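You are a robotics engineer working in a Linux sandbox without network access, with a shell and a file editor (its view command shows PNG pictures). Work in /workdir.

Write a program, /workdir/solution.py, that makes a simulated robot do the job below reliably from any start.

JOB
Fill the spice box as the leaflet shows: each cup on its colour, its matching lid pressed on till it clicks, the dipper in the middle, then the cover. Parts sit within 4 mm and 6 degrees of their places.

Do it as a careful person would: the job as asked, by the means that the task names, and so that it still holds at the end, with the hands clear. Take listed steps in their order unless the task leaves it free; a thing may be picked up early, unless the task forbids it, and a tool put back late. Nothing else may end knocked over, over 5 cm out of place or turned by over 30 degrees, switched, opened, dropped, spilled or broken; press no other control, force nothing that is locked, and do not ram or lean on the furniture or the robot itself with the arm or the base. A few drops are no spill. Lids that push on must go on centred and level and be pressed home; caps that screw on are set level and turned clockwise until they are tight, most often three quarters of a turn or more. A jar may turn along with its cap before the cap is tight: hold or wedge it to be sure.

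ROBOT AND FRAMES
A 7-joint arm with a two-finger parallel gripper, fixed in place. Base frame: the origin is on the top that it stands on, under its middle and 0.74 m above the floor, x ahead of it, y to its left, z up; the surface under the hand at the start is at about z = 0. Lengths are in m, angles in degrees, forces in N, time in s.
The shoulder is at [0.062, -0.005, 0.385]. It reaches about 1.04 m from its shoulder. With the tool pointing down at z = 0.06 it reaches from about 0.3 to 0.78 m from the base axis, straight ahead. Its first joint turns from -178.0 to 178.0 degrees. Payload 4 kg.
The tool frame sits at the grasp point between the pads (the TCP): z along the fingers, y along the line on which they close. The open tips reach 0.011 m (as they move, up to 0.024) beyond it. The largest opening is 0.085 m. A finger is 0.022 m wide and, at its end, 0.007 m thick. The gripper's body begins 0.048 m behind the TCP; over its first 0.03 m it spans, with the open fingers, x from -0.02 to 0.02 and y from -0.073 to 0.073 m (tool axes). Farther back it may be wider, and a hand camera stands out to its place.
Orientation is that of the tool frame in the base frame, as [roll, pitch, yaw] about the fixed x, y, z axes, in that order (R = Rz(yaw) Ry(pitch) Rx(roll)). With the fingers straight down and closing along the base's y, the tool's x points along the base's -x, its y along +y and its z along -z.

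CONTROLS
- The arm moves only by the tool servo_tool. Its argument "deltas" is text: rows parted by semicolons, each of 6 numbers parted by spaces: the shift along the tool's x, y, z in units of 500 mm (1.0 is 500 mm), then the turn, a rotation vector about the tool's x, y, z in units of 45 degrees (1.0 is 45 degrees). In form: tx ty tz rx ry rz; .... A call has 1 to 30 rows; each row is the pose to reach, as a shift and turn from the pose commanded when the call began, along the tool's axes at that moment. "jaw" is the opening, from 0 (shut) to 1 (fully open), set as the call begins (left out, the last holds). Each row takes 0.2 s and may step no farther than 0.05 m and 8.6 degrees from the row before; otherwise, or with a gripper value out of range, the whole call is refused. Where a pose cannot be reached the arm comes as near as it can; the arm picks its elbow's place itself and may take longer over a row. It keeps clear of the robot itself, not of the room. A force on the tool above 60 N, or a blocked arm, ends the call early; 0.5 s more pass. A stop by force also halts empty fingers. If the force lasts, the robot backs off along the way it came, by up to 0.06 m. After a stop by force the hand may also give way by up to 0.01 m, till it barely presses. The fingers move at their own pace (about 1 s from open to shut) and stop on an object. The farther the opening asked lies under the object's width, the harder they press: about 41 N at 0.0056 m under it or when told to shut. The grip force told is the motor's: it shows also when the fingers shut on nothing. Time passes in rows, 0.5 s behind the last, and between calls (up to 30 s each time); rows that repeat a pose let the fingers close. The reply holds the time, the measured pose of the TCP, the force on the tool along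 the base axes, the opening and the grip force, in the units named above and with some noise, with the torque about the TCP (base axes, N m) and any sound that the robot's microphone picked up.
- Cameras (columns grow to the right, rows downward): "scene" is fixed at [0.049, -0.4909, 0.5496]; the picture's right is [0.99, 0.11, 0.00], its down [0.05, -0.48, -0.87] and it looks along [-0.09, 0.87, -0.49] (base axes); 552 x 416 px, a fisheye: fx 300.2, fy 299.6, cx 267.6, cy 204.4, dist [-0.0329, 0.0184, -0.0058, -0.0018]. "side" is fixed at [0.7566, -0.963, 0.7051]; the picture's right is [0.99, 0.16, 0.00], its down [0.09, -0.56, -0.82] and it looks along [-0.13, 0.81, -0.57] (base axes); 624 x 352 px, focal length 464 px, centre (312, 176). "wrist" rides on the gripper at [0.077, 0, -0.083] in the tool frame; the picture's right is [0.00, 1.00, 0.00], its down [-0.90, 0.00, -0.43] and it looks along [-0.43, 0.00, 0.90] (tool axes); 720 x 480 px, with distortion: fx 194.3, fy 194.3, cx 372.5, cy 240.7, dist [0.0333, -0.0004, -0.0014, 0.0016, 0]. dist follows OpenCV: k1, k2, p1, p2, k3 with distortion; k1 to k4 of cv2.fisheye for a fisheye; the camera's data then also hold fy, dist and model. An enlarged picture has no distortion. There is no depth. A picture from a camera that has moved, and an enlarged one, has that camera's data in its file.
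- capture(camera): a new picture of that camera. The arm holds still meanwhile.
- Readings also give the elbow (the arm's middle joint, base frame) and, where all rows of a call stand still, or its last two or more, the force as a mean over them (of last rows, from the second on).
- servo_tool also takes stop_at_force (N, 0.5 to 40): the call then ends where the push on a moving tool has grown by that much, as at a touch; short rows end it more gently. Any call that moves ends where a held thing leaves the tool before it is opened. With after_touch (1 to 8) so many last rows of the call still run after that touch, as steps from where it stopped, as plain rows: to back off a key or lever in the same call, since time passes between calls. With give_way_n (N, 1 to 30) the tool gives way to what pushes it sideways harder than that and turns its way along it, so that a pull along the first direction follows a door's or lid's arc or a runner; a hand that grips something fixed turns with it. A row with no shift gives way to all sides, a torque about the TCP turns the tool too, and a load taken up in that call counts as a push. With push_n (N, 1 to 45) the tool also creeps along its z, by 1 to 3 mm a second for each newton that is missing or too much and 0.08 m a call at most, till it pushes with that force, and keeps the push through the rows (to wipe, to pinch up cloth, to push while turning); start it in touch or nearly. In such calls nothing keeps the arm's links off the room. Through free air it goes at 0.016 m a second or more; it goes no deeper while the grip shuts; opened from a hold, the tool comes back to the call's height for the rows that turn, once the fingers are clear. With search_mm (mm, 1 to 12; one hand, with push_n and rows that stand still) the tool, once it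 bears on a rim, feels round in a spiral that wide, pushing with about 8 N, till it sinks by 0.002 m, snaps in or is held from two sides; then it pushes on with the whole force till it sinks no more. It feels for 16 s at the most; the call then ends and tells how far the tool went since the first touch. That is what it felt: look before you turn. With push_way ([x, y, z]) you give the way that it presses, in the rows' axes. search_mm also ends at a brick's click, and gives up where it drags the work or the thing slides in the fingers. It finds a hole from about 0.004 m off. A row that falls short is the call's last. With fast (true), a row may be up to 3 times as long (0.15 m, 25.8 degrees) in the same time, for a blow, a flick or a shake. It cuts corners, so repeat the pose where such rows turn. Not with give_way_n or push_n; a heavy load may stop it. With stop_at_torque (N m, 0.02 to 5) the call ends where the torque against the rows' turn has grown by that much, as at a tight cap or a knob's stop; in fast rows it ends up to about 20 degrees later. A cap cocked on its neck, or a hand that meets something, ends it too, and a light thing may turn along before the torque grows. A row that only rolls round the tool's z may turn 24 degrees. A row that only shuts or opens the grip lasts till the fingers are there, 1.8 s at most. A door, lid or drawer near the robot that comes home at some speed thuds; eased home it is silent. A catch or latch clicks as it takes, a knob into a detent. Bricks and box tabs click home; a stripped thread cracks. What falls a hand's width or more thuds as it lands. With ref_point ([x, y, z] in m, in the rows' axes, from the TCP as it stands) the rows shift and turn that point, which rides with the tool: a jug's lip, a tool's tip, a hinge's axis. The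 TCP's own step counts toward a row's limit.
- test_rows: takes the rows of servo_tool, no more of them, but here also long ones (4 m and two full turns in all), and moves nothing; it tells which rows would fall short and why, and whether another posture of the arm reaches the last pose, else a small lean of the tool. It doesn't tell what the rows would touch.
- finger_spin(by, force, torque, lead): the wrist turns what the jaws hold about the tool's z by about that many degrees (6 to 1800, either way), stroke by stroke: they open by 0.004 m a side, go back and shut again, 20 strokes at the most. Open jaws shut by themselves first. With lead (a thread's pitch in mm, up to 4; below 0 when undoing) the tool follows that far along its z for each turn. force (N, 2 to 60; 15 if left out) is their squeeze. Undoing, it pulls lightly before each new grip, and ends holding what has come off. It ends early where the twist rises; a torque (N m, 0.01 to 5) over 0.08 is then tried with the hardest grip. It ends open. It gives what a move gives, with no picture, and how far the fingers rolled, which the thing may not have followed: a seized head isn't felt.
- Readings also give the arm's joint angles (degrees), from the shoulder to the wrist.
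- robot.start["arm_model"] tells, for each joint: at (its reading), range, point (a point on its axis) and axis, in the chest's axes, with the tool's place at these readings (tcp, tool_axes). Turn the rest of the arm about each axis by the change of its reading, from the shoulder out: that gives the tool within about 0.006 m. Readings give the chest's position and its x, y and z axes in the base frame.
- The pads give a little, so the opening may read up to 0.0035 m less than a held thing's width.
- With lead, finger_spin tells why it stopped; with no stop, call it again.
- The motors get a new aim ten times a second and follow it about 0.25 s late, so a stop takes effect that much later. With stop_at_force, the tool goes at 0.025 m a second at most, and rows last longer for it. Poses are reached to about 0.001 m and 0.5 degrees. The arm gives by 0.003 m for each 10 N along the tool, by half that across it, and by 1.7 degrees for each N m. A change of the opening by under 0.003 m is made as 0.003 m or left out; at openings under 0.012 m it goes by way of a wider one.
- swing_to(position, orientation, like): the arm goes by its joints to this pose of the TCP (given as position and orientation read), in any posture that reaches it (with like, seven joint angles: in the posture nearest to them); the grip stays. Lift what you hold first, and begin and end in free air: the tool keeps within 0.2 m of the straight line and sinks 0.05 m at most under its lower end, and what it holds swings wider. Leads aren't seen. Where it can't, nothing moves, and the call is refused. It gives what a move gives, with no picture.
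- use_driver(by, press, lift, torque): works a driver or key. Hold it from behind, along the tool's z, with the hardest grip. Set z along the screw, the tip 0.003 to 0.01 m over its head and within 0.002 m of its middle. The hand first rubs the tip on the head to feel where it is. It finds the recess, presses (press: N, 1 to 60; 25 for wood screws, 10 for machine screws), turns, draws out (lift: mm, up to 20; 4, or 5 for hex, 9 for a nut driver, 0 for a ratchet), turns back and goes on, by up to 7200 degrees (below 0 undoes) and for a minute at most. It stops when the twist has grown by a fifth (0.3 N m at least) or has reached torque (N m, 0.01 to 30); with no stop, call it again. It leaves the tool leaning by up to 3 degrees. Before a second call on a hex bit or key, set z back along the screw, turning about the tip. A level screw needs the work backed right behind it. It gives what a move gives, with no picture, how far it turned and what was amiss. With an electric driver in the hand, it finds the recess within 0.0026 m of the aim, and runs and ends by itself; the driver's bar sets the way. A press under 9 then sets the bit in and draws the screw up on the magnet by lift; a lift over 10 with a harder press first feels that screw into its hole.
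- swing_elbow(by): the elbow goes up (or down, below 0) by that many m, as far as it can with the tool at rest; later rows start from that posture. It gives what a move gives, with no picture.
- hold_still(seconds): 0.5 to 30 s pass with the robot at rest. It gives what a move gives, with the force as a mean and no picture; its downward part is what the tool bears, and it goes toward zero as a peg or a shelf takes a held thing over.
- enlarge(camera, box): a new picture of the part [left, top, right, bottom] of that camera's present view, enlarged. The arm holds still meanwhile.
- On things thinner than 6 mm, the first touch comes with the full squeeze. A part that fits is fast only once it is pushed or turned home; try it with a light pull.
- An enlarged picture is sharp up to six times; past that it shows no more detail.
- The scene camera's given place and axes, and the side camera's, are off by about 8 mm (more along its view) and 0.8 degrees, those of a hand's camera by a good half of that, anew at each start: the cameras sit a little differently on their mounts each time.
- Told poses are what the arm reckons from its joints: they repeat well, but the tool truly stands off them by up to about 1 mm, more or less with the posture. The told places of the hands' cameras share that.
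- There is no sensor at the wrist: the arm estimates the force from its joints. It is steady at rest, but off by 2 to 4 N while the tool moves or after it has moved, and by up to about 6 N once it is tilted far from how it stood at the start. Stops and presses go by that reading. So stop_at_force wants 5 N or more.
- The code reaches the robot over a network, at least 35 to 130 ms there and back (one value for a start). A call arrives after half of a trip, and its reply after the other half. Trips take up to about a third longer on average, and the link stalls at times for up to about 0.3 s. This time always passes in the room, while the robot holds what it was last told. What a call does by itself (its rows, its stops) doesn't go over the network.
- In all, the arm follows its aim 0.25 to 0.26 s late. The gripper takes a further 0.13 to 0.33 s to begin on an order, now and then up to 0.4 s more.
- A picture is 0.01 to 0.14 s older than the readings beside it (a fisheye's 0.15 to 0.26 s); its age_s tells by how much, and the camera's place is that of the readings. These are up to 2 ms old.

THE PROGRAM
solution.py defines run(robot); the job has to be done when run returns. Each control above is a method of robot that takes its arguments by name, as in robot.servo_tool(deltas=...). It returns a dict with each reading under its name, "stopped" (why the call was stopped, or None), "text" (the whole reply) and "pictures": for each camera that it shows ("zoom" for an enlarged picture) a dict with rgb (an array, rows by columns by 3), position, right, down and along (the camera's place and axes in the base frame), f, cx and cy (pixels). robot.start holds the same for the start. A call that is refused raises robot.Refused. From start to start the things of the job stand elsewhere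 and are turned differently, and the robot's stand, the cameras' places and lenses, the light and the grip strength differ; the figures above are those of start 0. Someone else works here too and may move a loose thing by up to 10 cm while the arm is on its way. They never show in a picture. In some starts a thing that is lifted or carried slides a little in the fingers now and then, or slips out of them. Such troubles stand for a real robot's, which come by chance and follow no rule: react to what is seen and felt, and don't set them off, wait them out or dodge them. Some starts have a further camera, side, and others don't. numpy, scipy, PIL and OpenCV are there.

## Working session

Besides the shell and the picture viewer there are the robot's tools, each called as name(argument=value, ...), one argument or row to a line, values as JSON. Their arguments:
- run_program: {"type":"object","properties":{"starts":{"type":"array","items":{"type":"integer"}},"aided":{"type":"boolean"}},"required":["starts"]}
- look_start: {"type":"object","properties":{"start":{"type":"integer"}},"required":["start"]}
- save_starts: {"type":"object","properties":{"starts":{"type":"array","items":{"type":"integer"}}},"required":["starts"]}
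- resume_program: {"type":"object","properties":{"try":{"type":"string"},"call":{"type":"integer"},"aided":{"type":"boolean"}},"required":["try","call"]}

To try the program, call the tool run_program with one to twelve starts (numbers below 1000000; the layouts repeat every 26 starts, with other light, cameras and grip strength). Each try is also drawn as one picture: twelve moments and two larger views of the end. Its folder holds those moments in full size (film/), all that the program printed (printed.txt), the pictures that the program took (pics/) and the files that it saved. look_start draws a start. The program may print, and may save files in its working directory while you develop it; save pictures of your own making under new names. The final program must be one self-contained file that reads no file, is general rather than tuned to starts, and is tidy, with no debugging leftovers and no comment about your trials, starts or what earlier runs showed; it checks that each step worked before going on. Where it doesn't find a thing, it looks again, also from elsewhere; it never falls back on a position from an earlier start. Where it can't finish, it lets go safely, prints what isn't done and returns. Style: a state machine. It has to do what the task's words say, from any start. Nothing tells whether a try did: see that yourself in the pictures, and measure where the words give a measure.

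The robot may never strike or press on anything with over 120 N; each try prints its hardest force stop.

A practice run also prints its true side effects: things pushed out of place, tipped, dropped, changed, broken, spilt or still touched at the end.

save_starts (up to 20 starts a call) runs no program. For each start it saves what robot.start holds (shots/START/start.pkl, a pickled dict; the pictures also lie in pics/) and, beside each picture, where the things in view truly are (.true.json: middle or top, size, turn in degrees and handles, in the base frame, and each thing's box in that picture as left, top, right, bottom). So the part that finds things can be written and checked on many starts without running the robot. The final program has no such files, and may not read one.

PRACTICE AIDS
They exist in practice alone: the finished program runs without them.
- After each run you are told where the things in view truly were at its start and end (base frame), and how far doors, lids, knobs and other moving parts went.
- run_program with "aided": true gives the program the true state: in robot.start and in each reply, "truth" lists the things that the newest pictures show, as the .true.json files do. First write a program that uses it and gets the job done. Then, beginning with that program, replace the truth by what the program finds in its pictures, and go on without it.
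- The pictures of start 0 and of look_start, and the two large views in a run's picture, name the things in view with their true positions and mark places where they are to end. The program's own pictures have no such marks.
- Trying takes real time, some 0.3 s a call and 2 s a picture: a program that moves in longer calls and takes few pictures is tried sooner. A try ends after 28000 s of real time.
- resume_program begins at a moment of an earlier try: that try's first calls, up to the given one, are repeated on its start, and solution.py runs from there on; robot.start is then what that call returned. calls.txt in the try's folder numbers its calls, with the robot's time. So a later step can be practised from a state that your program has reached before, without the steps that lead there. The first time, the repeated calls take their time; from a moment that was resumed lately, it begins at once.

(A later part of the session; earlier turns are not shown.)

```bash
cd /workdir && cat src/f_find.py src/g_plan.py
```

```text
# ---------------------------------------------------------------------------------------------
# Finding things
# ---------------------------------------------------------------------------------------------

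SURE = 0.42                       # the share of its edges from which on a thing counts as seen
FAINT = 0.6                       # the board's and the leaflet's long edges are borne out only this well
UPRIGHT = 8.0                     # a thing that seems to lean less stands flat
TINTS = np.array([(0.28, -0.9, 0.1), (0.8, -0.3, -0.1), (0.03, -0.1, 0.15), (-0.3, -0.75, -0.3), (0.1, -0.15, -0.7)])
TINT_RANGE = ([-0.4, -0.9, -0.7], [0.8, 0.0, 0.15])
SLIDES, SLIDES_AND_SPINS = freedoms((1, 1, 0), (0, 0, 0)), freedoms((1, 1, 0), (0, 0, 1))
RIM = Shape(np.vstack([circle(0.107, 0.0, PAINT, 48), circle(0.107, 0.0115, OUTLINE, 72)]), np.zeros((0, 3)), [],
            hub=0.01, radius=0.11)
KNOB = Shape(LID.edges[LID.edges[:, 2] > 0.02], LID.walls, [], hub=0.024, radius=0.012)


def patch(middle, reach, step, height):
    """Points of a level square grid."""
    return grid(middle[0] + around(reach, step), middle[1] + around(reach, step), [height])


def peaks(places, scores, apart, count):
    """The best places, no two of them nearer than apart."""
    found = []
    while len(found) < count and scores.max(initial=0.0) > 0:
        found.append(places[scores.argmax()])
        scores = np.where(norm(places - found[-1]) < apart, 0.0, scores)
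    return found


def likely_places(shape, places, shots, blur, count):
    """Where the upright shape looks most like what one of the pictures shows."""
    scores = np.zeros(len(places))
    for shot in shots:
        inside = np.flatnonzero(shot.frames(places + shape.hub * UP))
        if len(inside):
            scores[inside] = np.maximum(scores[inside], match(shape, frame(places[inside]), [shot], blur))
    return peaks(places, scores, 0.6 * shape.radius, count)


def fit(shape, seeds, shots, freedom, blur):
    """The shape's best pose near the seeds, and the share of its edges that the pictures bear out."""
    shots = [shot for shot in shots if shot.frames(carry(seeds[0], shape.edges[:, :3])).mean() > 0.4]
    if not shots:
        return seeds[0], 0.0
    spread = np.where(np.abs(freedom[:, :3]).any(1, keepdims=True), blur / 0.002, min(1.0, 0.1 / shape.radius))
    return refine(shape, search(shape, seeds, shots, freedom * spread, blur), shots, freedom)


def seeds_round(shape, pose, reach, step, yaws=(0.0,)):
    """The pose, shifted about on the level and spun by each of the yaws."""
    return nudged(shape, pose, grid(around(reach, step), around(reach, step), [0], [0], [0], yaws))


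def best_of(fits):
    return max(fits, key=lambda found: found[1], default=(None, 0.0))


def polish(shape, seeds, shots, freedom, keep=12):
    """Like fit, but from many starts: edges that run close together make for false fits near the true one."""
    likely = np.argsort(-match(shape, seeds, shots, 0.001))[:keep]
    best = best_of(refine(shape, pose, shots, freedom) for pose in seeds[likely])
    steps = 0.7 * np.vstack([freedom, -freedom]) * np.repeat([1.0, 0.04 / shape.radius], 3)
    while True:
        beside = best_of(refine(shape, pose, shots, freedom, (0.001, 0.0008, 0.0008))
                         for pose in nudged(shape, best[0], steps))
        if beside[1] < best[1] + 0.004:
            return best
        best = beside


def find_box(places, shots):
    """The box, up to a fifth of a turn, from the one picture that shows it best."""
    return best_of(fit(BOX, seeds_round(BOX, frame(place), 0.008, 0.004, np.arange(0, 72, 6)), [shot],
                       SLIDES_AND_SPINS, 0.003)
                   for shot in shots for place in likely_places(RIM, places, [shot], 0.005, 6))


def find_cover(places, shots):
    return best_of(fit(COVER, seeds_round(COVER, frame(place), 0.012, 0.004), [shot], SLIDES, 0.003)
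                   for shot in shots for place in likely_places(COVER, places, [shot], 0.005, 3))


def slid_to_ends(board, shots):
    """The board's pose, slid along its length to where the pictures show its colour, not the table's."""
    along, across = around(0.7, 0.005), np.append(around(0.12, 0.02), [-0.16, -0.17, -0.18])
    points = carry(board, grid(along, across, [BOARD_TOP])).reshape(len(along), -1, 3)
    on_board, amid = np.abs(across) < BOARD_HALF[1], np.abs(along)[:, None] < 0.25
    wood = np.zeros(len(along))
    for shot in shots:
        shows, tints = shot.shows(points), shot.tints(points)[..., :2]
        samples = [tints[shows & amid & side] for side in (on_board, ~on_board)]
        if min(map(len, samples)) > 30:
            inside, outside = (np.median(some, 0) for some in samples)
            wood += np.sum(shows * on_board * np.sign(norm(tints - outside) - norm(tints - inside)), axis=1)
    slides = around(0.25, 0.005)
    return board @ frame([slides[np.argmax((np.abs(along - slides[:, None]) < BOARD_HALF[0]) @ wood)], 0.0, 0.0])


def find_board(box, cover, shots):
    """The board that the box and the cover stand on, with its y away from the robot."""
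    shots = [shot.without([box, cover]) for shot in shots]
    along = origin(cover.pose) - origin(box.pose)
    yaw = bearing(along * np.sign(np.cross(along, origin(box.pose))[2]))
    seeds = shifted(spin(yaw + around(44, 2))[:, None], origin(box.pose) * [1, 1, 0])
    seeds = (seeds @ frame(grid(around(0.16, 0.04), around(0.136, 0.008), [0]))).reshape(-1, 4, 4)
    seeds = seeds[np.abs(carry(inverse(seeds), origin(cover.pose)[None])[:, 0, 1]) < BOARD_HALF[1]]
    rough = slid_to_ends(fit(BOARD, seeds, shots, SLIDES_AND_SPINS, 0.005)[0], shots)
    pose, share = fit(BOARD, rough @ frame(grid(around(0.02, 0.004), [0], [0])), shots, SLIDES_AND_SPINS, 0.002)
    return pose, share / FAINT


def find_leaflet(board, shots):
    seeds = board @ nudged(LEAFLET, frame(), grid(around(0.2, 0.01), 0.3 + around(0.07, 0.007), [0], [0], [0],
                                                  around(14, 2)))
    seeds = seeds[np.argsort(norm(origin(seeds) - origin(seeds).mean(0)))]
    pose, share = fit(LEAFLET, seeds, shots, SLIDES_AND_SPINS, 0.005)
    return pose, share / FAINT


def calibrate(eye, box, shots):
    """Set the eye's error so that all pictures put the box in the same place, and give that place."""
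    marks = np.array([SEAT_CIRCLE * heading(b) + BOX.hub * UP for b in SEAT_BEARINGS])
    freedom = freedoms(turns=(0.3, 0.3, 1))
    for reach in (0.021, 0.003):
        seeds = seeds_round(BOX, box, reach, 0.003, around(3, 3))
        fits = [(shot, *best_of(fit(BOX, raised(seeds, height), [shot], freedom, 0.0015)
                                for height in around(0.014, 0.007))) for shot in shots]
        sightings = [(shot, shot.pixels(carry(polish(BOX, pose[None], [shot], freedom)[0], marks)))
                     for shot, pose, share in fits if share > SURE]

        def unpack(guess):
            error = shifted(turn(guess[3:6] * 0.5), guess[:3] * 0.005)
            return error, nudged(BOX, box, 10 * guess[6:] @ SLIDES_AND_SPINS)

        def misses(guess):
            error, pose = unpack(guess)
            return np.hstack([(shot.pixels(carry(pose, marks), shot.told @ error) - seen).ravel()
                              / (0.0005 * shot.scale(origin(box))) for shot, seen in sightings] + [guess])

        solved = least_squares(misses, np.zeros(9), loss='soft_l1')
        if len(sightings) < 3 or np.median(np.abs(solved.fun)) > 3.0:
            raise Trouble('the pictures of the box do not agree')
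        eye.error, box = unpack(solved.x)
    eye.calibrated = True
    return box


def colour_misfits(paint, pose, shots):
    """How unlike each of the five colours these painted points look; None if they don't show."""
    points, normals = carry(pose, paint[:, :3]), paint[:, 3:] @ pose[:3, :3].T
    tints = np.vstack([shot.tints(points[shot.shows(points) & (angle_between(normals, origin(shot.pose) - points) < 45)])
                       for shot in shots])
    return norm(np.clip(np.median(tints, 0), *TINT_RANGE) - TINTS) if len(tints) >= 3 else None


def turned_by_colours(room, box, shots):
    """The box's pose, turned by as many fifths of a turn as makes its colours fit."""
    def misfit(pose):
        total = 0.0
        for cup, lid, seat in zip(room.cups, room.lids, SEAT_BEARINGS):
            paint = LID.paint if lid.placed else CUP.paint if cup.placed else disc(0.017, 0.0)
            height = BOX_FLOOR + LID_ON_CUP * lid.placed
            misfits = colour_misfits(paint, pose @ frame(SEAT_CIRCLE * heading(seat) + height * UP), shots)
            total += 0.5 if misfits is None else misfits[cup.colour]
        return total

    return min(box @ spin(SEAT_BEARINGS - SEAT_BEARINGS[0]), key=misfit)


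def find_filled_box(room, shot):
    """The box near where it was, known by its rim and by the cups and lids that it holds."""
    edges = [BOX.edges[norm(BOX.edges[:, :2]) > 0.095]]
    for cup, lid in zip(room.cups, room.lids):
        seat = SEAT_CIRCLE * heading(SEAT_BEARINGS[cup.colour])
        if cup.placed:
            edges.append(circle(0.0264, BOX_FLOOR + LID_ON_CUP + 0.0084, CREASE, 66, at=seat[:2]) if lid.placed
                         else circle(0.0246, BOX_FLOOR + 0.0417, CREASE, 66, at=seat[:2]))
        else:
            edges.append(BOX.edges[norm((BOX.edges[:, :3] - seat)[:, :2]) < 0.03])
    filled = Shape(np.vstack(edges), BOX.walls, BOX.solids, BOX.hub, BOX.radius, round=False)
    places = likely_places(RIM, patch(origin(room.box.pose), 0.14, 0.005, BOARD_TOP), [shot], 0.004, 3)
    return best_of(fit(filled, seeds_round(filled, frame(place), 0.006, 0.003, np.arange(0, 360, 5)), [shot],
                       SLIDES_AND_SPINS, 0.002) for place in places)


def find_held(shape, grasp, shot):
    """The thing between the pads, where it may have slid and swung since it was gripped."""
    pads = frame((fingertip(grasp.width) - 0.005) * UP)
    slides = grid(around(0.01, 0.002), [0.0], around(0.014, 0.002), around(27, 3))
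    seeds = shot.tool @ pads @ shifted(pitch(slides[:, 3]), slides[:, :3]) @ inverse(grasp.tool @ pads)
    freedom = freedoms((1, 0.4, 1), (0.3, 0.6, 0 if shape.round else 0.6))
    freedom = (freedom.reshape(-1, 3) @ shot.tool[:3, :3].T).reshape(-1, 6)
    slight = (norm(slides[:, :3]) < 0.003) & (np.abs(slides[:, 3]) < 4)
    (pose, share), slid = (polish(shape, some, [shot], freedom, 25) for some in (seeds[slight], seeds[~slight]))
    if slid[1] > share + 0.02:
        pose, share = slid
    return twinned(pose, shot.tool @ inverse(grasp.tool)) if shape.round else pose, share


def settled(shape, pose, shot, levels):
    """The pose moved along the line of sight till the thing rests on a level, if one is near."""
    sight = unit(shape.middle(pose) - origin(shot.pose))
    drop = min(np.array(levels) - carry(pose, shape.skin)[:, 2].min(), key=abs)
    return shifted(pose, sight * drop / sight[2]) if abs(drop) < 0.015 else pose


def brass(points, shot):
    """From 0 to 1, how deep a yellow the picture shows at these points."""
    red, blue, _ = np.moveaxis(shot.tints(points), -1, 0)
    return np.clip((-0.45 - blue) / 0.4, 0.0, 1.0) * (np.abs(red - 0.27) < 0.25) * shot.shows(points)


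def examine(shape, hub, shots, levels, hunches=()):
    """The shape with its hub about there: standing on one of the levels if it fits so, else leaning or lying.

    Gives its pose and the share of its edges that the pictures bear out.
    """
    def seeds(places, yaws, lean, rolls):
        ways = grid(yaws, [lean], rolls)
        attitudes = spin(ways[:, 0]) @ pitch(ways[:, 1]) @ spin(ways[:, 2]) @ frame(-shape.hub * UP)
        return shifted(attitudes[:, None], places).reshape(-1, 4, 4)

    def judged(pose, share):
        if shape is DIPPER:
            handle = carry(pose, grid([HANDLE_OFFSET], [-0.001, 0.001], np.linspace(0.025, 0.058, 12)))
            share *= 0.7 + 0.3 * np.mean([brass(handle, shot) for shot in shots])
        return pose, share

    rolls = np.zeros(1) if shape.round else np.arange(0, 360, 10)
    sight, places = hub - origin(shots[-1].pose), patch(hub, 0.009, 0.0015, hub[2])
    standing = best_of(judged(*polish(shape, seeds(places + sight * (level + shape.hub - hub[2]) / sight[2], [0], 0, some),
                                      shots, SLIDES if shape.round else SLIDES_AND_SPINS, 8 if shape.round else 3))
                       for level in levels for some in np.array_split(rolls, min(len(rolls), 9)))
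    ways = [([0], 0)] + [([yaw], 18) for yaw in range(0, 360, 60)]
    ways += [(yaw + around(15, 15), lean) for yaw in range(0, 360, 45) for lean in (88, 110) if shape is DIPPER]
    places = patch(hub, 0.009, 0.003 if shape.round else 0.0045, hub[2])
    rough = best_of(judged(*fit(shape, seeds(places, *way, rolls[::2]), shots, freedoms(), 0.0015)) for way in ways)[0]
    pose, share = best_of(judged(*polish(shape, seed[None], shots, freedoms())) for seed in [rough, *hunches])
    if standing[1] > share - (0.05 if tilt(pose) > UPRIGHT else 0.15):
        return standing
    return (pose if len(shots) > 1 else settled(shape, pose, shots[0], levels)), share


def is_lid(pose, shots):
    return refine(KNOB, pose, shots, SLIDES * 0.1, reaches=(0.001,))[1] > 0.3


def recognise(thing, shots, levels):
    """The thing's pose from close by; None unless the last picture shows it about where it was."""
    shape = thing.shape
    pose, share = examine(shape, thing.middle, shots, levels, [thing.pose])
    if len(shots) > 1:
        share = refine(shape, pose, shots[-1:], 0.5 * SLIDES)[1]
    misfits = None if thing.colour is None else colour_misfits(shape.paint, pose, shots[-1:])
    if share < SURE or (misfits is not None and misfits[thing.colour] > misfits.min() + 0.25):
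        return None
    return twinned(pose, thing.pose) if shape.round else pose


def plainest_view(point, shots):
    """The picture that shows all round the point, and is the nearest to looking from a little aside."""
    return min(shots, key=lambda shot: abs(angle_between(origin(shot.pose) - point, UP) - 20)
               + 200 * np.mean(~shot.shows(point + disc(0.045, 0.0)[:, :3])))


def spot(room, shape, places, shots):
    """All that looks like this shape round the places on the table: a list of (pose, share, shot)."""
    places = places + BOARD_TOP / 2 * UP
    if shape is DIPPER:
        spots = places[:, None] + disc(0.009, shape.hub)[:, :3]
        scores = np.max([brass(spots, shot.without(room.known())).mean(1) for shot in shots], axis=0)
        hubs = peaks(places + shape.hub * UP, scores - 0.3, 0.025, 4)
    else:
        hubs = [place + shape.hub * UP for place in likely_places(shape, places, shots, 0.003, 12)]
    found = []
    for hub in hubs:
        shot = plainest_view(hub, shots)
        pose, share = examine(shape, hub, [shot], room.levels_at(hub))
        if share > SURE - 0.05 and (shape is not LID or is_lid(pose, [shot])):
            found.append((pose, share, shot))
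    return sorted(found, key=lambda one: -one[1])


def take_stock(room, things, places, shots):
    """Seek these cups, lids and the dipper round the places, and note where they are, or that they aren't."""
    for thing in things:
        thing.pose = None
    for shape in (LID, CUP, DIPPER):
        wanted, seen = [thing for thing in things if thing.shape is shape], []
        free = places[room.gap(places + 0.03 * UP) > 0.006]
        for pose, share, shot in spot(room, shape, free, shots) if wanted else []:
            misfits = np.zeros(5) if shape is DIPPER else colour_misfits(shape.paint, pose, [shot])
            others = [other.middle for other in room.known()] + [shape.middle(other) for other, _ in seen]
            if misfits is not None and all(norm((shape.middle(pose) - other)[:2]) > 0.033 for other in others):
                seen.append((pose, [misfits[thing.colour or 0] - share for thing in wanted]))
        costs = np.minimum(np.reshape([cost for _, cost in seen], (len(seen), len(wanted))), 0.0)
        for row, column in zip(*linear_sum_assignment(costs)):
            if costs[row, column] < 0:
                wanted[column].pose = seen[row][0]


# ---------------------------------------------------------------------------------------------
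# Grasps
# ---------------------------------------------------------------------------------------------

STAND_OFF = 0.07                  # the hand comes to a thing, and leaves it, along this much of its z
WIDE, LOOSE = 0.018, 0.011        # the jaws open by this much more than a thing's width to take it, to leave it


@dataclass(eq=False)
class Grasp:
    tool: np.ndarray              # the tool's pose in the thing's frame
    width: float
    cost: float


def grasps(spot, width, yaws, leans, lowest=None, cost=0.0):
    """Grasps that have this spot between the pads, and no corner of a finger under the lowest height."""
    found = []
    for yaw, lean in grid(yaws, leans):
        sine, cosine = np.sin(np.radians(abs(lean))), np.cos(np.radians(lean))
        depth = 0.005 if lowest is None else (spot[2] - lowest - 0.011 * sine) / cosine
        found.append(Grasp(hand_pose(spot, yaw, lean) @ frame((depth - fingertip(width)) * UP), width, cost))
    return found


ALL_ROUND = np.arange(0, 360, 15)
GRASPS = {
    CUP: grasps([0.0, 0.0, 0.03], 0.05, ALL_ROUND, around(36, 6), lowest=0.017),
    LID: grasps([0.0, 0.0, 0.021], 0.016, ALL_ROUND, around(36, 6), lowest=0.0122),
    COVER: grasps([0.0, 0.0, 0.092], 0.026, ALL_ROUND, around(36, 6), lowest=0.078),
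    DIPPER: grasps([HANDLE_OFFSET, 0.0, 0.053], 0.002, (90, 270), around(36, 6), lowest=0.042)
    + grasps([HANDLE_OFFSET, 0.0, 0.053], 0.008, (0, 180), around(36, 6), lowest=0.042, cost=3.0)
    + grasps([0.0, 0.0, 0.016], 0.028, ALL_ROUND, around(120, 6), cost=1.0),
}


def backed(tools, by=STAND_OFF):
    return tools @ frame(-by * UP)


def handling_cost(room, thing, tools, opening, lifted):
    """What it costs to have the hand at these poses, to come and go along its z, and to lift from there."""
    cost = np.maximum.reduce([strain(tools), strain(backed(tools)), strain(raised(tools, lifted))])
    within = np.flatnonzero(np.isfinite(cost))
    near, points = tools[within], hand_points(opening)
    both = np.vstack([points, hand_points(opening - LOOSE)])
    fingers, body = both[both[:, 2] > -0.065], points[points[:, 2] <= -0.065]
    tight = np.minimum(room.clearance(near, fingers, thing), room.clearance(near, body, thing) / 7)
    above = np.minimum(*(room.clearance(poses, points, thing) for poses in (raised(near, 0.008), backed(near, 0.04))))
    cost[within] += crowding(above, 0.003) + crowding(5 * tight, 0.006)
    return cost


def landing(room, thing, grasp, goals, start):
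    """The easiest of the goals for the thing in this grasp, and its cost."""
    tools = goals @ grasp.tool
    lifted = max(room.carrying_height(thing) - goals[0, 2, 3], 0.02)
    cost = handling_cost(room, thing, tools, grasp.width + LOOSE, lifted) + travel(start, tools)
    return goals[np.argmin(cost)], cost.min()


def choose_grasp(room, thing, goals, start, shunned):
    """The best grasp that takes the thing from where it is to one of the goals; None if there is none."""
    level = spin(bearing(thing.pose[2, :3]) if tilt(thing.pose) > UPRIGHT else 0.0)     # puts the pads side by side
    options = [Grasp(level @ grasp.tool, grasp.width, grasp.cost) if grasp.width > 0.01 else grasp
               for grasp in GRASPS[thing.shape]]
    picks = thing.pose @ np.array([grasp.tool for grasp in options])
    widths, costs = np.array([(grasp.width, grasp.cost) for grasp in options]).T
    lifted = room.carrying_height(thing) - thing.pose[2, 3]
    for width in np.unique(widths):
        costs[widths == width] += handling_cost(room, thing, picks[widths == width], width + WIDE, lifted)
    costs += travel(start, picks)
    for tool in shunned:
        costs += 4 * np.exp(-(norm(turn_of(inverse(tool) @ picks)) / 25.0) ** 2)
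    best, least = None, np.inf
    for index in np.argsort(costs):
        if costs[index] >= least:
            break
        total = costs[index] + landing(room, thing, options[index], goals, picks[index])[1]
        if total < least:
            best, least = options[index], total
    return best


def free_spots(room, thing, reaches):
    """Places on the board with room all round, about this far from the shoulder."""
    half = BOARD_HALF - np.clip(thing.shape.solids[0][0] + 0.01, 0.05, 0.1)
    places = carry(room.board.pose, grid(around(half[0], 0.02), around(half[1], 0.01), [BOARD_TOP]))
    gap = np.min([norm((places - origin(other.pose))[:, :2]) - other.shape.solids[0][0]
                  for other in room.known(but=thing)], axis=0)
    gap = np.minimum(gap, room.fixed_gap(places + 0.1 * UP)) - thing.shape.solids[0][0]
    cost = np.abs(norm((places - SHOULDER)[:, :2]) - np.array(reaches)[:, None]) / 0.05 + 8 * np.exp(-gap / 0.05)
    return places[np.argmin(cost, axis=1)]


def destinations(room, thing):
    """Goals for the thing: its place; else stopovers for a new grasp, upright or lying with its foot outward."""
    def stopovers(pose, reaches, turns):
        places = free_spots(room, thing, reaches)
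        return shifted(spin(np.add.outer(bearing(places - SHOULDER), turns)) @ pose, places[:, None]).reshape(-1, 4, 4)

    yield room.place_of(thing) @ spin(ALL_ROUND if thing.shape.round else np.zeros(1))
    if thing.shape is DIPPER:       # standing so, its handle can be taken from either side
        yield stopovers(frame(), [0.45], np.append(around(30, 15), 180 + around(30, 15)))
    yield stopovers(frame(), [0.34, 0.42, 0.5], ALL_ROUND)
    if tilt(thing.pose) > 45:
        lying = spin(-bearing(-axis(thing.pose))) @ shifted(thing.pose, -thing.middle)
        yield stopovers(raised(lying, -carry(lying, thing.shape.skin)[:, 2].min()), [0.56], around(30, 15))


def plan_grasp(room, thing, start, shunned):
    for goals in destinations(room, thing):
        grasp = choose_grasp(room, thing, goals, start, shunned)
        if grasp is not None:
            return grasp
    raise Trouble('there is no way to grip it')


def plan_landing(room, thing, grasp, start):
    """The goal for the thing in this grasp, and whether that is only a stopover."""
    for rank, goals in enumerate(destinations(room, thing)):
        goal, cost = landing(room, thing, grasp, goals, start)
        if np.isfinite(cost):
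            return goal, rank > 0
    raise Trouble('there is no way to set it down')
```

```bash
cd /workdir && cat src/h_job.py src/z_dev.py; cat dev.py
```

```text
# ---------------------------------------------------------------------------------------------
# The job
# ---------------------------------------------------------------------------------------------

WHOLE_VIEW = (0, 0, 720, 480)
RINGS = ((0.36, 15, (80, 27, -27, -80)), (0.43, 35, (55, 18, -18, -55)), (0.38, 25, (70, 35, 0, -35, -70)))
TILES = (((-0.11, -0.1), (-0.13, 0.09), (-0.39, 0.09), (-0.38, -0.08)), ((-0.25, 0.0), (0.05, 0.1), (0.06, -0.14)),
         ((-0.25, -0.2), (-0.55, 0.0), (0.33, 0.1), (0.33, -0.12)))
TOUCH = 8.0                       # N
PRESSES = (18.0, 30.0, 40.0)      # N
SQUEEZE = 0.007                   # the jaws are told to shut this far under a thing's width
ENTRY = 0.016                     # above its place, a thing is lowered slowly from here on
MAX_TRIES = 8


class Job:
    """The state machine. Each state does one step, checks it and gives the next state."""

    def __init__(self, robot):
        self.robot, self.arm, self.room = robot, Arm(robot), Room()
        self.eye = Eye(self.arm)
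        self.overviews, self.rings = [], list(RINGS)
        self.thing = self.room.box          # what the present step is about
        self.grasp = self.goal = None
        self.holding = self.stopover = False
        self.views, self.shunned = [], []

    def run(self):
        state = self.survey
        while state is not None:
            try:
                state = state()
            except (Trouble, self.robot.Refused) as trouble:
                print(f'{self.thing.name}: {trouble}')
                self.thing.tries += 1
                state = self.recover if self.thing.tries < MAX_TRIES else self.give_up
        undone = [thing.name for thing in self.room.parts if not thing.placed]
        print(f'Not done: {", ".join(undone)}.' if undone else 'The spice box is filled and covered.')

    # Moving and looking

    def move(self, goal, *onward, opening=None):
        """Go to the goal by a clear way, and straight on through further poses."""
        points = hand_points(max(self.arm.opening, opening or 0.0))
        if self.holding:
            points = np.vstack([points, carry(inverse(self.grasp.tool), self.thing.shape.skin)])
        held = self.thing if self.holding else None
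        self.arm.go(*route(self.room, self.arm.aim, self.arm.twist, goal, points, held), *onward, opening=opening)

    def view(self, point, radius, distance, seen_from=(), along=None):
        """Go where the point can be seen from this far, and take a picture."""
        self.move(viewpoint(self.room, self.eye, self.arm.aim, point, distance, seen_from, along), opening=FULL_OPENING)
        return self.eye.look(point, radius)

    def side_view(self, seen_from=()):
        """A close picture of the part; of a standing dipper, one that faces its handle."""
        thing = self.thing
        along = 0.3 * thing.pose[:3, 0] - UP if thing.shape is DIPPER and tilt(thing.pose) < 45 else None
        return self.view(thing.middle, thing.shape.radius + 0.015, 0.2, seen_from, along)

    def scan(self, name, finder):
        """Take overviews, ring by ring round the robot, till the finder is sure of its thing."""
        while True:
            pose, share = finder([shot.without([]) for shot in self.overviews])
            if share > SURE:
                return pose
            if not self.rings:
                raise Trouble(f'the {name} is not to be seen')
            reach, lean, bearings = self.rings.pop(0)
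            for side in np.copysign(1.0, self.arm.aim[1, 3]) * np.array(bearings):
                self.move(hand_pose(reach * heading(side) + [SHOULDER[0], 0.0, 0.35], side, lean), opening=FULL_OPENING)
                self.overviews.append(self.eye.enlarge(WHOLE_VIEW))

    def study_box(self, shots, distance):
        """Add three pictures of the box from unlike sides, and calibrate the camera on all of them."""
        box = self.room.box
        for _ in range(3):
            shots.append(self.view(box.middle, 0.135, distance, [shot.tool for shot in shots[-3:]]))
        box.pose = calibrate(self.eye, box.pose, shots)

    def look_at_thing(self):
        return self.eye.look(self.thing.middle, self.thing.shape.radius + 0.015)

    def held_pose(self):
        return self.arm.pose @ inverse(self.grasp.tool)

    def shortfall(self):
        return self.held_pose()[2, 3] - self.goal[2, 3]

    def measure_held(self):
        """See how the thing sits in the fingers. False if it isn't there."""
        self.thing.pose = self.held_pose()
        shot = self.look_at_thing()
        pose, share = find_held(self.thing.shape, self.grasp, shot)
        if share > SURE:
            self.thing.pose, self.grasp = pose, Grasp(inverse(pose) @ shot.tool, self.grasp.width, self.grasp.cost)
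        return share > SURE

    def measure_box(self, shot):
        """See where the box is, if that is about where it was."""
        room = self.room
        shot = shot.without([thing for thing in room.parts if thing.placed])
        pose, share = polish(BOX, seeds_round(BOX, room.box.pose, 0.006, 0.001, around(3, 1)), [shot], SLIDES_AND_SPINS)
        if share > SURE:
            room.move_box(pose)
        return share > SURE

    def measure_cup(self, cup, shot):
        pose, share = polish(CUP, seeds_round(CUP, cup.pose, 0.004, 0.001), [shot], SLIDES)
        if share > SURE:
            cup.pose = pose
        return share > SURE

    def lift(self):
        """Take the held thing straight up till it passes over the others."""
        lowest = carry(self.held_pose(), self.thing.shape.skin)[:, 2].min()
        self.arm.go(raised(self.arm.aim, max(self.room.carrying_height(self.thing) - lowest, 0.0)), step=0.02)

    def hover(self):
        """The tool's pose with the held thing over its goal, as high as it is carried."""
        return raised(self.goal, max(self.room.carrying_height(self.thing) - self.goal[2, 3], 0.02)) @ self.grasp.tool

    def let_go(self):
        self.arm.jaws(self.grasp.width + LOOSE)
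        self.holding, self.arm.aim = False, self.arm.pose
        self.arm.go(backed(self.arm.aim), step=0.02)

    # The states

    def survey(self):
        """Find the box, calibrate the camera on it, and find what stands round it."""
        room, shots = self.room, []
        table = patch([0.35, 0.0], 0.85, 0.008, BOARD_TOP)
        table = table[(norm(table) > 0.2) & (norm(table) < 1.0) & (table[:, 0] > -0.15)]
        room.box.pose = self.scan('box', lambda views: find_box(table, views))
        self.study_box(shots, 0.42)
        table = table[norm(table - origin(room.box.pose)) > 0.2]
        room.cover.pose = self.scan('cover', lambda views: find_cover(table, views))
        room.board.pose = self.scan('board', lambda views: find_board(room.box, room.cover, views))
        room.leaflet.pose = self.scan('leaflet', lambda views: find_leaflet(room.board.pose, views))
        self.study_box(shots, 0.24)
        room.box.pose = turned_by_colours(room, room.box.pose, [shot.without([]) for shot in shots[3:]])
        self.overviews = []
        return self.list_parts

    def list_parts(self):
        """Find the loose cups, lids and the dipper, looking farther afield for what is missing."""
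        room, shots = self.room, []
        wanted = [thing for thing in room.parts[:-1] if not thing.placed]
        for tiles in TILES:
            middles = carry(room.board.pose, np.array([(x, y, 0.02) for x, y in tiles]))
            shots += [self.view(middle, 0.19, 0.38) for middle in middles]
            places = carry(room.board.pose, grid(around(0.66, 0.004), around(0.3, 0.004), [0.0]))
            take_stock(room, wanted, places, shots)
            wanted = [thing for thing in wanted if thing.pose is None]
            if not wanted:
                break
        return self.choose_part

    def choose_part(self):
        """Go on with the first part, in the leaflet's order, that isn't in its place."""
        undone = [thing for thing in self.room.parts if not thing.placed]
        if not undone:
            return self.finish
        self.thing, self.views = undone[0], []
        if self.thing.pose is None:
            raise Trouble('it is not to be seen')
        if self.thing is self.room.cover and not self.measure_box(self.view(self.room.box.middle, 0.125, 0.22)):
            return self.seek_box
        return self.approach

    def approach(self):
        """Choose a grasp, stand off from it and make sure of the part's pose and colour."""
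        room, thing = self.room, self.thing
        self.grasp = plan_grasp(room, thing, self.arm.aim, self.shunned)
        stand_off = backed(thing.pose @ self.grasp.tool)
        way = inverse(self.arm.aim) @ stand_off
        there = norm(origin(way)) < 0.03 and norm(turn_of(way)) < 20
        to_take = (2 if thing is room.dipper or tilt(thing.pose) > UPRIGHT else 1) - len(self.views)
        if to_take < 0 or (to_take == 0 and there):
            return self.grip
        if to_take == 2 or (there and self.views):
            self.views.append(self.side_view([stand_off]))
        else:
            self.move(stand_off, opening=self.grasp.width + WIDE)
            self.views.append(self.look_at_thing())
        pose = recognise(thing, self.views[-2:], room.levels_at(thing.middle))
        if pose is None:
            raise Trouble('it is not where it was')
        thing.pose = pose
        return self.approach

    def grip(self):
        """Go down round the part, ready to stop at a touch, and shut the jaws on it."""
        tool = self.thing.pose @ self.grasp.tool
        self.move(backed(tool), backed(tool, 0.052), backed(tool, 0.035), opening=self.grasp.width + WIDE)
        if self.arm.feel(tool, TOUCH, step=0.004):
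            self.shunned.append(tool)
            raise Trouble('the fingers touched something')
        self.arm.jaws(self.grasp.width - SQUEEZE)
        if not -0.004 < self.arm.opening - self.grasp.width < 0.002:
            self.shunned.append(tool)
            raise Trouble('the jaws did not shut on it as they should')
        self.holding = True
        return self.carry_over

    def carry_over(self):
        """Take the part to over its place, or to a stopover if this grasp won't do there."""
        self.lift()
        self.goal, self.stopover = plan_landing(self.room, self.thing, self.grasp, self.arm.aim)
        hover = self.hover()
        aside = shifted(hover, -0.03 * heading(yaw_and_lean(hover)[0]))     # from here the cup shows beside its lid
        self.move(aside if self.thing.shape is LID and np.isfinite(strain(aside)) else hover)
        return self.align

    def align(self):
        """Measure the place and then the part in the fingers, and bring the one over the other."""
        room, thing = self.room, self.thing
        thing.pose = self.held_pose()
        if not self.stopover and thing is not room.cover:
            target = room.cups[thing.colour] if thing.shape is LID else room.box
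            shot = self.eye.look(target.middle, target.shape.radius + 0.01).without([thing])
            if not (self.measure_box(shot) if target is room.box else self.measure_cup(target, shot)):
                return self.seek_box
        if not self.measure_held():
            raise Trouble('it is not in the fingers')
        self.goal, stopover = plan_landing(room, thing, self.grasp, self.arm.aim)
        if stopover != self.stopover:
            return self.carry_over
        hover, entry = self.hover(), raised(self.goal, ENTRY) @ self.grasp.tool
        self.move(hover, *np.linspace(hover, entry, 5) if thing is not room.cover else [])
        return self.set_down

    def set_down(self):
        """Lower the part till it bears, and tell from the height whether it went in."""
        tool = self.goal @ self.grasp.tool
        self.arm.heard = ''
        touched = self.thing is self.room.cover and self.arm.feel(raised(tool, ENTRY), TOUCH, step=0.004)
        if not (touched or self.arm.feel(raised(tool, -0.008), TOUCH)):
            raise Trouble('it met nothing to stand on')
        to_press = self.thing.shape is LID and not self.stopover
        allowed = 0.0055 if to_press else 0.0035
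        if allowed < self.shortfall() < ENTRY - 0.001:
            self.arm.feel_round(10.0, 0.003)
        if self.shortfall() > allowed:
            raise Trouble(f'it bears {1000 * self.shortfall():.0f} mm too high')
        return self.press if to_press else self.release

    def press(self):
        """Press the lid straight down, harder each time, till it clicks."""
        for force in PRESSES:
            if not self.arm.feel(raised(self.arm.aim, -0.014), force, step=force / 20000):
                raise Trouble('it gives way under the press')
            if 'snap' in self.arm.heard or 'click' in self.arm.heard:
                return self.release
        raise Trouble('it does not click')

    def release(self):
        self.thing.pose = self.goal
        self.let_go()
        return self.check

    def check(self):
        """See that the part stayed where it was set."""
        thing, self.shunned = self.thing, []
        if self.stopover:
            return self.choose_part
        shot = self.side_view() if thing.shape is DIPPER else self.look_at_thing()
        pose = recognise(thing, [shot], [self.goal[2, 3]])
        if pose is None:
            raise Trouble('it is not where it was set')
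        thing.pose, miss = pose, inverse(self.goal) @ pose
        if norm(origin(miss)) > 0.0035 or norm(turn_of(miss)) > 5.0:
            raise Trouble('it does not sit as it should')
        thing.placed = True
        return self.choose_part

    def recover(self):
        """After any trouble: get clear, and go on from what the hand turns out to hold."""
        if self.thing is self.room.box:
            self.overviews, self.rings = [], list(RINGS)
            return self.survey
        if self.holding:
            self.lift()
            if self.measure_held():
                return self.carry_over
            self.thing.pose = shifted(frame(), origin(self.held_pose()) * [1, 1, 0])
        if self.grasp is not None and self.room.clearance(self.arm.pose, hand_points(self.arm.opening)) < 0.02:
            self.let_go()
        self.holding = False
        return self.seek

    def seek(self):
        """Look for the part round where it was last, from two sides, and then everywhere."""
        room, thing, shots = self.room, self.thing, []
        last, thing.pose, self.views = thing.pose, None, []
        for _ in range(0 if last is None else 2):
            middle = origin(last) * [1, 1, 0]
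            shots.append(self.view(middle + 0.03 * UP, 0.12 + thing.shape.radius, 0.33, [shot.tool for shot in shots]))
            if thing is room.cover:
                pose, share = find_cover(patch(middle, 0.16, 0.008, BOARD_TOP), shots)
                thing.pose = pose if share > SURE else None
            else:
                take_stock(room, [thing], patch(middle, 0.16, 0.004, 0.0), shots)
            if thing.pose is not None:
                return self.choose_part
        return self.list_parts

    def seek_box(self):
        """Find the box anew, with all that is in it."""
        room = self.room
        room.box.tries += 1
        if room.box.tries > MAX_TRIES:
            return self.give_up
        if self.holding:
            self.move(max((raised(self.arm.aim, by) for by in (0.0, 0.04, 0.08, 0.12)),
                          key=lambda tool: tool[2, 3] * np.isfinite(strain(tool))))
            self.thing.pose = self.held_pose()
            shot = self.eye.look(room.box.middle, 0.23).without([self.thing])
        else:
            shot = self.view(room.box.middle, 0.23, 0.35)
        pose, share = find_filled_box(room, shot)
        if share < SURE:
            raise Trouble('the box is not to be seen')
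        room.move_box(turned_by_colours(room, pose, [shot]))
        return self.carry_over if self.holding else self.choose_part

    def finish(self):
        """Take the hand well clear."""
        self.arm.follow([raised(self.arm.aim, 0.08)], opening=FULL_OPENING)

    def give_up(self):
        """Set down what the hand holds, at a free spot if it gets there, and take the hand clear."""
        if self.holding:
            with suppress(Trouble, self.robot.Refused):
                self.lift()
                over = free_spots(self.room, self.thing, [0.45])[0] - origin(self.held_pose())
                self.move(shifted(self.arm.aim, over * [1, 1, 0]))
            with suppress(Trouble, self.robot.Refused):
                self.arm.feel(raised(self.arm.aim, -self.held_pose()[2, 3] - 0.03), TOUCH)
                self.let_go()
        return self.finish


def run(robot):
    Job(robot).run()


# ---- development wrapper ----
import pickle, time, traceback, copy, resource
_NAMES={'yellow cup':'turmeric cup','red cup':'chilli cup','white cup':'salt cup','green cup':'cardamom cup','black cup':'pepper cup','dipper':'brass dipper','cover':'spice box cover','box':'spice box',**{f'{c} lid':f'{c} knobbed lid' for c in('yellow','red','white','green','black')}}
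def run(robot):
    np.set_printoptions(precision=1,suppress=True,legacy='1.25',linewidth=200)
    G=globals(); LOG=open('log.txt','w',buffering=1); EV=[]; T={}; t0=time.time(); n=[0]; cur=['start']
    def log(*a): print(*a,file=LOG)
    def snap(): 
        return dict(state=cur[0],thing=job.thing.name,call=n[0],opening=job.arm.opening,error=job.eye.error.copy(),cal=job.eye.calibrated,
            poses={t.name:(None if t.pose is None else t.pose.copy(),t.placed) for t in [job.room.box,job.room.board,job.room.leaflet]+job.room.parts},
            grasp=job.grasp and (job.grasp.tool.copy(),job.grasp.width),goal=job.goal,holding=job.holding,aim=job.arm.aim.copy(),truth=dict(T))
    class R:
        Refused=robot.Refused; start=robot.start
        def __getattr__(s,k):
            def f(**kw):
                z=getattr(robot,k)(**kw); n[0]+=1
                for t in z.get('truth') or []: T[t['name']]=dict(t,call=n[0])
                if k=='enlarge': EV.append(dict(snap(),pic={a:b for a,b in z['pictures']['zoom'].items() if a!='rgb'}))
                else:
                    ex=[l for l in z['text'].splitlines() if l.startswith('heard')]+([z['stopped'][:70]] if z['stopped'] else [])
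                    if 'search_mm' in kw: ex.append(' | '.join(l for l in z['text'].splitlines() if 'search' in l or 'feel' in l or 'felt' in l or 'touch' in l))
                    if ex or 'stop_at_force' in kw or cur[0] in('grip','release'): log('      #%d'%n[0],(np.array(z['position'])*1000),'F',z['force'],'op %.1f'%(z['opening']*1000),z['grasp_force'],kw.get('stop_at_force',''),*ex)
                    if JOINTS or 'short' in z['text']: log('        J#%d'%n[0],z['joint angles'],'elbow %.2f'%z['elbow'][2],'twist %.0f'%twist_of(job.arm.aim),*[l[:200] for l in z['text'].splitlines() if 'short' in l or 'reach' in l])
                    low[0]=min(low[0],z['elbow'][2])
                return z
            return f
    low=[1.]
    job=Job(R())
    def miss(t):
        if t.pose is None: return t.name+' NONE'
        s='%s %s t%.1f'%(t.name,origin(t.pose)*1000,tilt(t.pose))+('' if t.shape.round else ' y%.1f'%bearing(t.pose[:3,0]))
        tr=T.get(_NAMES.get(t.name))
        if tr and tr['call']>=n[0]-1: s+=' ERR %s t%s y%s'%((origin(t.pose)+axis(t.pose)*max(x[2] for x in t.shape.solids)/2-tr['centre'])*1000,tr['tilt'],tr['yaw'])
        return s
    def spy(name,show):
        fn=G[name]
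        def f(*a,**k):
            r=fn(*a,**k); log('     ',name,show(r,a)); return r
        G[name]=f
    sh=lambda r,a:'None' if r[0] is None else '%s t%.1f y%.0f share %.2f'%(origin(r[0])*1000,tilt(r[0]),bearing(r[0][:3,0]),r[1])
    for k in('find_box','find_cover','find_board','find_leaflet','find_filled_box'): spy(k,sh)
    spy('find_held',lambda r,a:sh(r,a)+' slid %s turn %s'%((lambda d:(origin(d)*1000,turn_of(d)))(inverse(a[2].tool)@r[0]@a[1].tool)))
    spy('calibrate',lambda r,a:'%s %s %s'%(origin(r)*1000,origin(a[0].error)*1000,turn_of(a[0].error).round(2).tolist()))
    spy('plan_grasp',lambda r,a:'w%.0f lean %.0f pick twist %.0f lean %s'%(r.width*1000,angle_between(axis(r.tool),-UP),twist_of(a[1].pose@r.tool),yaw_and_lean(a[1].pose@r.tool)[1]))
    spy('plan_landing',lambda r,a:'%s stopover %s twist %.0f'%(origin(r[0])*1000,r[1],twist_of(r[0]@a[2].tool)))
    ex=G['examine']
    def examine(*a,**k):
        r=ex(*a,**k)
        if cur[0] in('approach','check'): log('      examine',len(a[2]),sh(r,a))
        return r
    G['examine']=examine; ft=G['polish']
    def fit(shape,*a,**k):
        r=ft(shape,*a,**k)
        if (cur[0] in('align','choose_part') and len(a)==3) or (cur[0]=='approach' and shape is COVER): log('      fit',sh(r,a))
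        return r
    G['polish']=fit
    def wrap_state(name):
        fn=getattr(job,name)
        def f():
            cur[0]=name; log('#%d %.0fs t=%.0f %s [%s]'%(n[0],time.time()-t0,job.arm.reply['clock'],name.upper(),job.thing.name))
            try: r=fn()
            except Exception as e:
                log('   !!',repr(e)); raise
            if name=='list_parts' and ONLY: job.room.parts.sort(key=lambda t:t.name not in ONLY)
            if name=='check' and ONLY and all(t.placed for t in job.room.parts if t.name in ONLY): return job.finish
            if name in('list_parts',): [log('     ',miss(t)) for t in job.room.parts]
            if name in('approach','check','seek'): log('     ',miss(job.thing),'' if name!='check' else 'goal %s y%.1f'%(origin(job.goal)*1000,bearing(job.goal[:3,0])))
            if name=='set_down': log('      short %.1f lateral %s'%((job.held_pose()[2,3]-job.goal[2,3])*1000,origin(job.held_pose()-job.goal)[:2]*1000))
            if name=='press': log('      short %.1f'%((job.held_pose()[2,3]-job.goal[2,3])*1000))
            return r
        setattr(job,name,f)
    for k in STATES: wrap_state(k)
    try: job.run()
    except Exception: log(traceback.format_exc()); print(traceback.format_exc()[-900:])
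    finally:
        print('real %.0fs calls %d pics %d elbow %.2f mem %d'%(time.time()-t0,n[0],len(EV),low[0],resource.getrusage(0).ru_maxrss/1024))
        start=dict(robot.start); start['pictures']={'wrist':start['pictures']['wrist']}
        pickle.dump(dict(start=start,ev=EV,end=snap()),open('events.pkl','wb'))
import os
ONLY=open('/workdir/only.txt').read().split(',') if os.path.exists('/workdir/only.txt') else None; JOINTS=bool(ONLY)
STATES='survey list_parts choose_part approach grip carry_over align set_down press release check recover seek seek_box finish give_up'.split()
import json,numpy as np,cv2,pickle,glob,types,time,sys
def load(parts='abcdefgh'):
    src=''.join(open(f).read() for f in sorted(glob.glob('/workdir/src/*.py')) if f.split('/')[-1][0] in parts)
    open('/workdir/core.py','w').write(src)
    import importlib; sys.path.insert(0,'/workdir'); import core; return importlib.reload(core)
def draw(C,shot,items,crop=None,size=None):
    im=shot.rgb[...,::-1].copy(); k=1
    if crop is not None:
        c=shot.pixels(crop[0]); h=crop[1]*shot.scale(crop[0]); k=size/(2*h)
        M=np.array([[k,0,size/2-k*c[0]],[0,k,size/2-k*c[1]]]); im=cv2.warpAffine(im,M,(size,size),flags=cv2.INTER_CUBIC)
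    else: M=np.array([[1,0,0],[0,1,0.]])
    for shape,pose,col in items:
        px,n,w=(a[0] for a in shape.project(pose[None],shot)); cl=C.sample(shot.clear,px)
        for p,ww,c in zip(px@M[:,:2].T+M[:,2],w,cl):
            if ww>0.3 and np.abs(p).max()<3000: cv2.circle(im,(int(p[0]*16),int(p[1]*16)),16,col if c>0.99 else (128,128,128),-1,cv2.LINE_AA,4)
    return im
def sheet(ims,cols,out):
    h=max(i.shape[0] for i in ims); w=max(i.shape[1] for i in ims); rows=(len(ims)+cols-1)//cols
    S=np.zeros((rows*h,cols*w,3),np.uint8)
    for k,i in enumerate(ims): S[k//cols*h:k//cols*h+i.shape[0],k%cols*w:k%cols*w+i.shape[1]]=i
    cv2.imwrite(out,S)
def label(im,t): cv2.putText(im,t,(3,14),0,0.45,(0,0,0),3); cv2.putText(im,t,(3,14),0,0.45,(0,255,255),1); return im
def fake_eye(C,start):
    robot=types.SimpleNamespace(start=start); arm=C.Arm(robot); return C.Eye(arm)
def survey(C,path):
    D=pickle.load(open(path,'rb')); eye=fake_eye(C,D['start'])
    S={}
    for r in D['log']: S.setdefault(r['what'],[]).append(C.Shot(eye,r['pic'],r['opening']))
    T={k:C.shifted(C.spin(float(t['yaw'])),[*t['centre'][:2],t['foot_top_z'][0]]) for k,t in D['truth'].items() if 'foot_top_z' in t}
    return eye,S,T,D['truth']
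def err(C,p,t,per=360):
    if p is None: return 'None'
    return '%s %.1f'%(((p-t)[:3,3]*1000).round(1),(C.bearing(p[:3,0])-C.bearing(t[:3,0])+per/2)%per-per/2)
NAMES={'yellow cup':'turmeric cup','red cup':'chilli cup','white cup':'salt cup','green cup':'cardamom cup','black cup':'pepper cup','dipper':'brass dipper','cover':'spice box cover','box':'spice box',**{f'{c} lid':f'{c} knobbed lid' for c in('yellow','red','white','green','black')}}
def centre(C,t): return C.origin(t.pose)+C.axis(t.pose)*max(s[2] for s in t.shape.solids)/2
def events(C,run):
    D=pickle.load(open(f'/workdir/runs/{run}/events.pkl','rb')); out=[]
    files=sorted(glob.glob(f'/workdir/runs/{run}/pics/*_zoom.png'),key=lambda f:int(f.split('/')[-1].split('_')[0]))
    files=files[-len(D['ev']):]
    for e,f in zip(D['ev'],files):
        e=types.SimpleNamespace(**e); e.file=f; j=json.load(open(f[:-3]+'json')); assert abs(j['f']-e.pic['f'])<0.2,(f,e.call); e.start=D['start']; out.append(e)
    return out
def shot_of(C,e,error=None):
    eye=fake_eye(C,e.start); eye.error=e.error if error is None else error; eye.calibrated=e.cal
    return C.Shot(eye,dict(e.pic,rgb=cv2.imread(e.file)[...,::-1].copy()),e.opening)
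def room_of(C,e):
    room=C.Room()
    for t in [room.box,room.board,room.leaflet]+room.parts: t.pose,t.placed=e.poses[t.name]
    return room,next(t for t in [room.box]+room.parts if t.name==e.thing)
```

```bash
cd /workdir && cat t16.py t9.py; nproc; free -g; ls runs
```

```text
from dev import *
C=load('abcdefgh'); np.set_printoptions(precision=1,suppress=True,legacy='1.25',linewidth=200); ims=[]
for run in ('011_start9','011_start41','011_start13','011_start53'):
  for e in events(C,run):
    if e.state=='check' and e.thing=='white cup':
        room,t=room_of(C,e); s=shot_of(C,e); p,q=C.examine(room,t.shape,t.middle,[s],e.goal[2,3])
        p2,q2=C.polish(C.CUP,C.seeds_round(C.CUP,e.goal,0.003,0.001),[s],C.SLIDES); print(run,q,q2,C.origin(p2-e.goal)*1000,C.colour_misfits(t.shape.paint,p2,[s]))
        ims.append(draw(C,s,[(t.shape,p,(255,0,255)),(t.shape,p2,(0,255,0))]))
sheet(ims,2,'v/a.png')
from dev import *
C=load('abcdef'); np.set_printoptions(precision=2,suppress=True,legacy='1.25',linewidth=200); ims=[]; cal=pickle.load(open('cal.pkl','rb'))
sp=C.spot
def spot(room,shape,*a):
    r=sp(room,shape,*a); shape is C.DIPPER and print('     ',[round(x[1],2) for x in r]); return r
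C.spot=spot
for f in sorted(glob.glob('runs/009*/survey.pkl')):
    eye,S,T,TT=survey(C,f); eye.error,box=cal[f]; eye.calibrated=True
    room=C.Room(); room.box.pose=box; room.board.pose=T['pale work board']; room.leaflet.pose=T['spice box leaflet']; room.cover.pose=T['spice box cover']
    places=C.carry(room.board.pose,C.grid(np.arange(-0.62,0.1,0.004),np.arange(-0.3,0.3,0.004),[0.])); t=time.time()
    C.take_stock(room,room.parts[:-1],places,S['tile'])
    print(f,'%.1fs'%(time.time()-t),' | '.join(p.name+(' NONE' if p.pose is None else ' %.0f t%.0f/%d'%(1000*C.norm(centre(C,p)-TT[NAMES[p.name]]['centre']),C.tilt(p.pose),TT[NAMES[p.name]]['tilt'])) for p in room.parts[:-1]),room.dipper.pose is not None and (round(C.bearing(room.dipper.pose[:3,0])),TT['brass dipper']['yaw']))
2
               total        used        free      shared  buff/cache   available
Mem:               3           0           3           0           0           3
Swap:              0           0           0
003_start15
004_start4
005_start4
006_start4
007_start4
008_start0
008_start19
009_start0
009_start1
009_start15
009_start6
009_start9
010_start4
010_start9
011_start0
011_start13
011_start41
011_start53
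011_start6
011_start9
```

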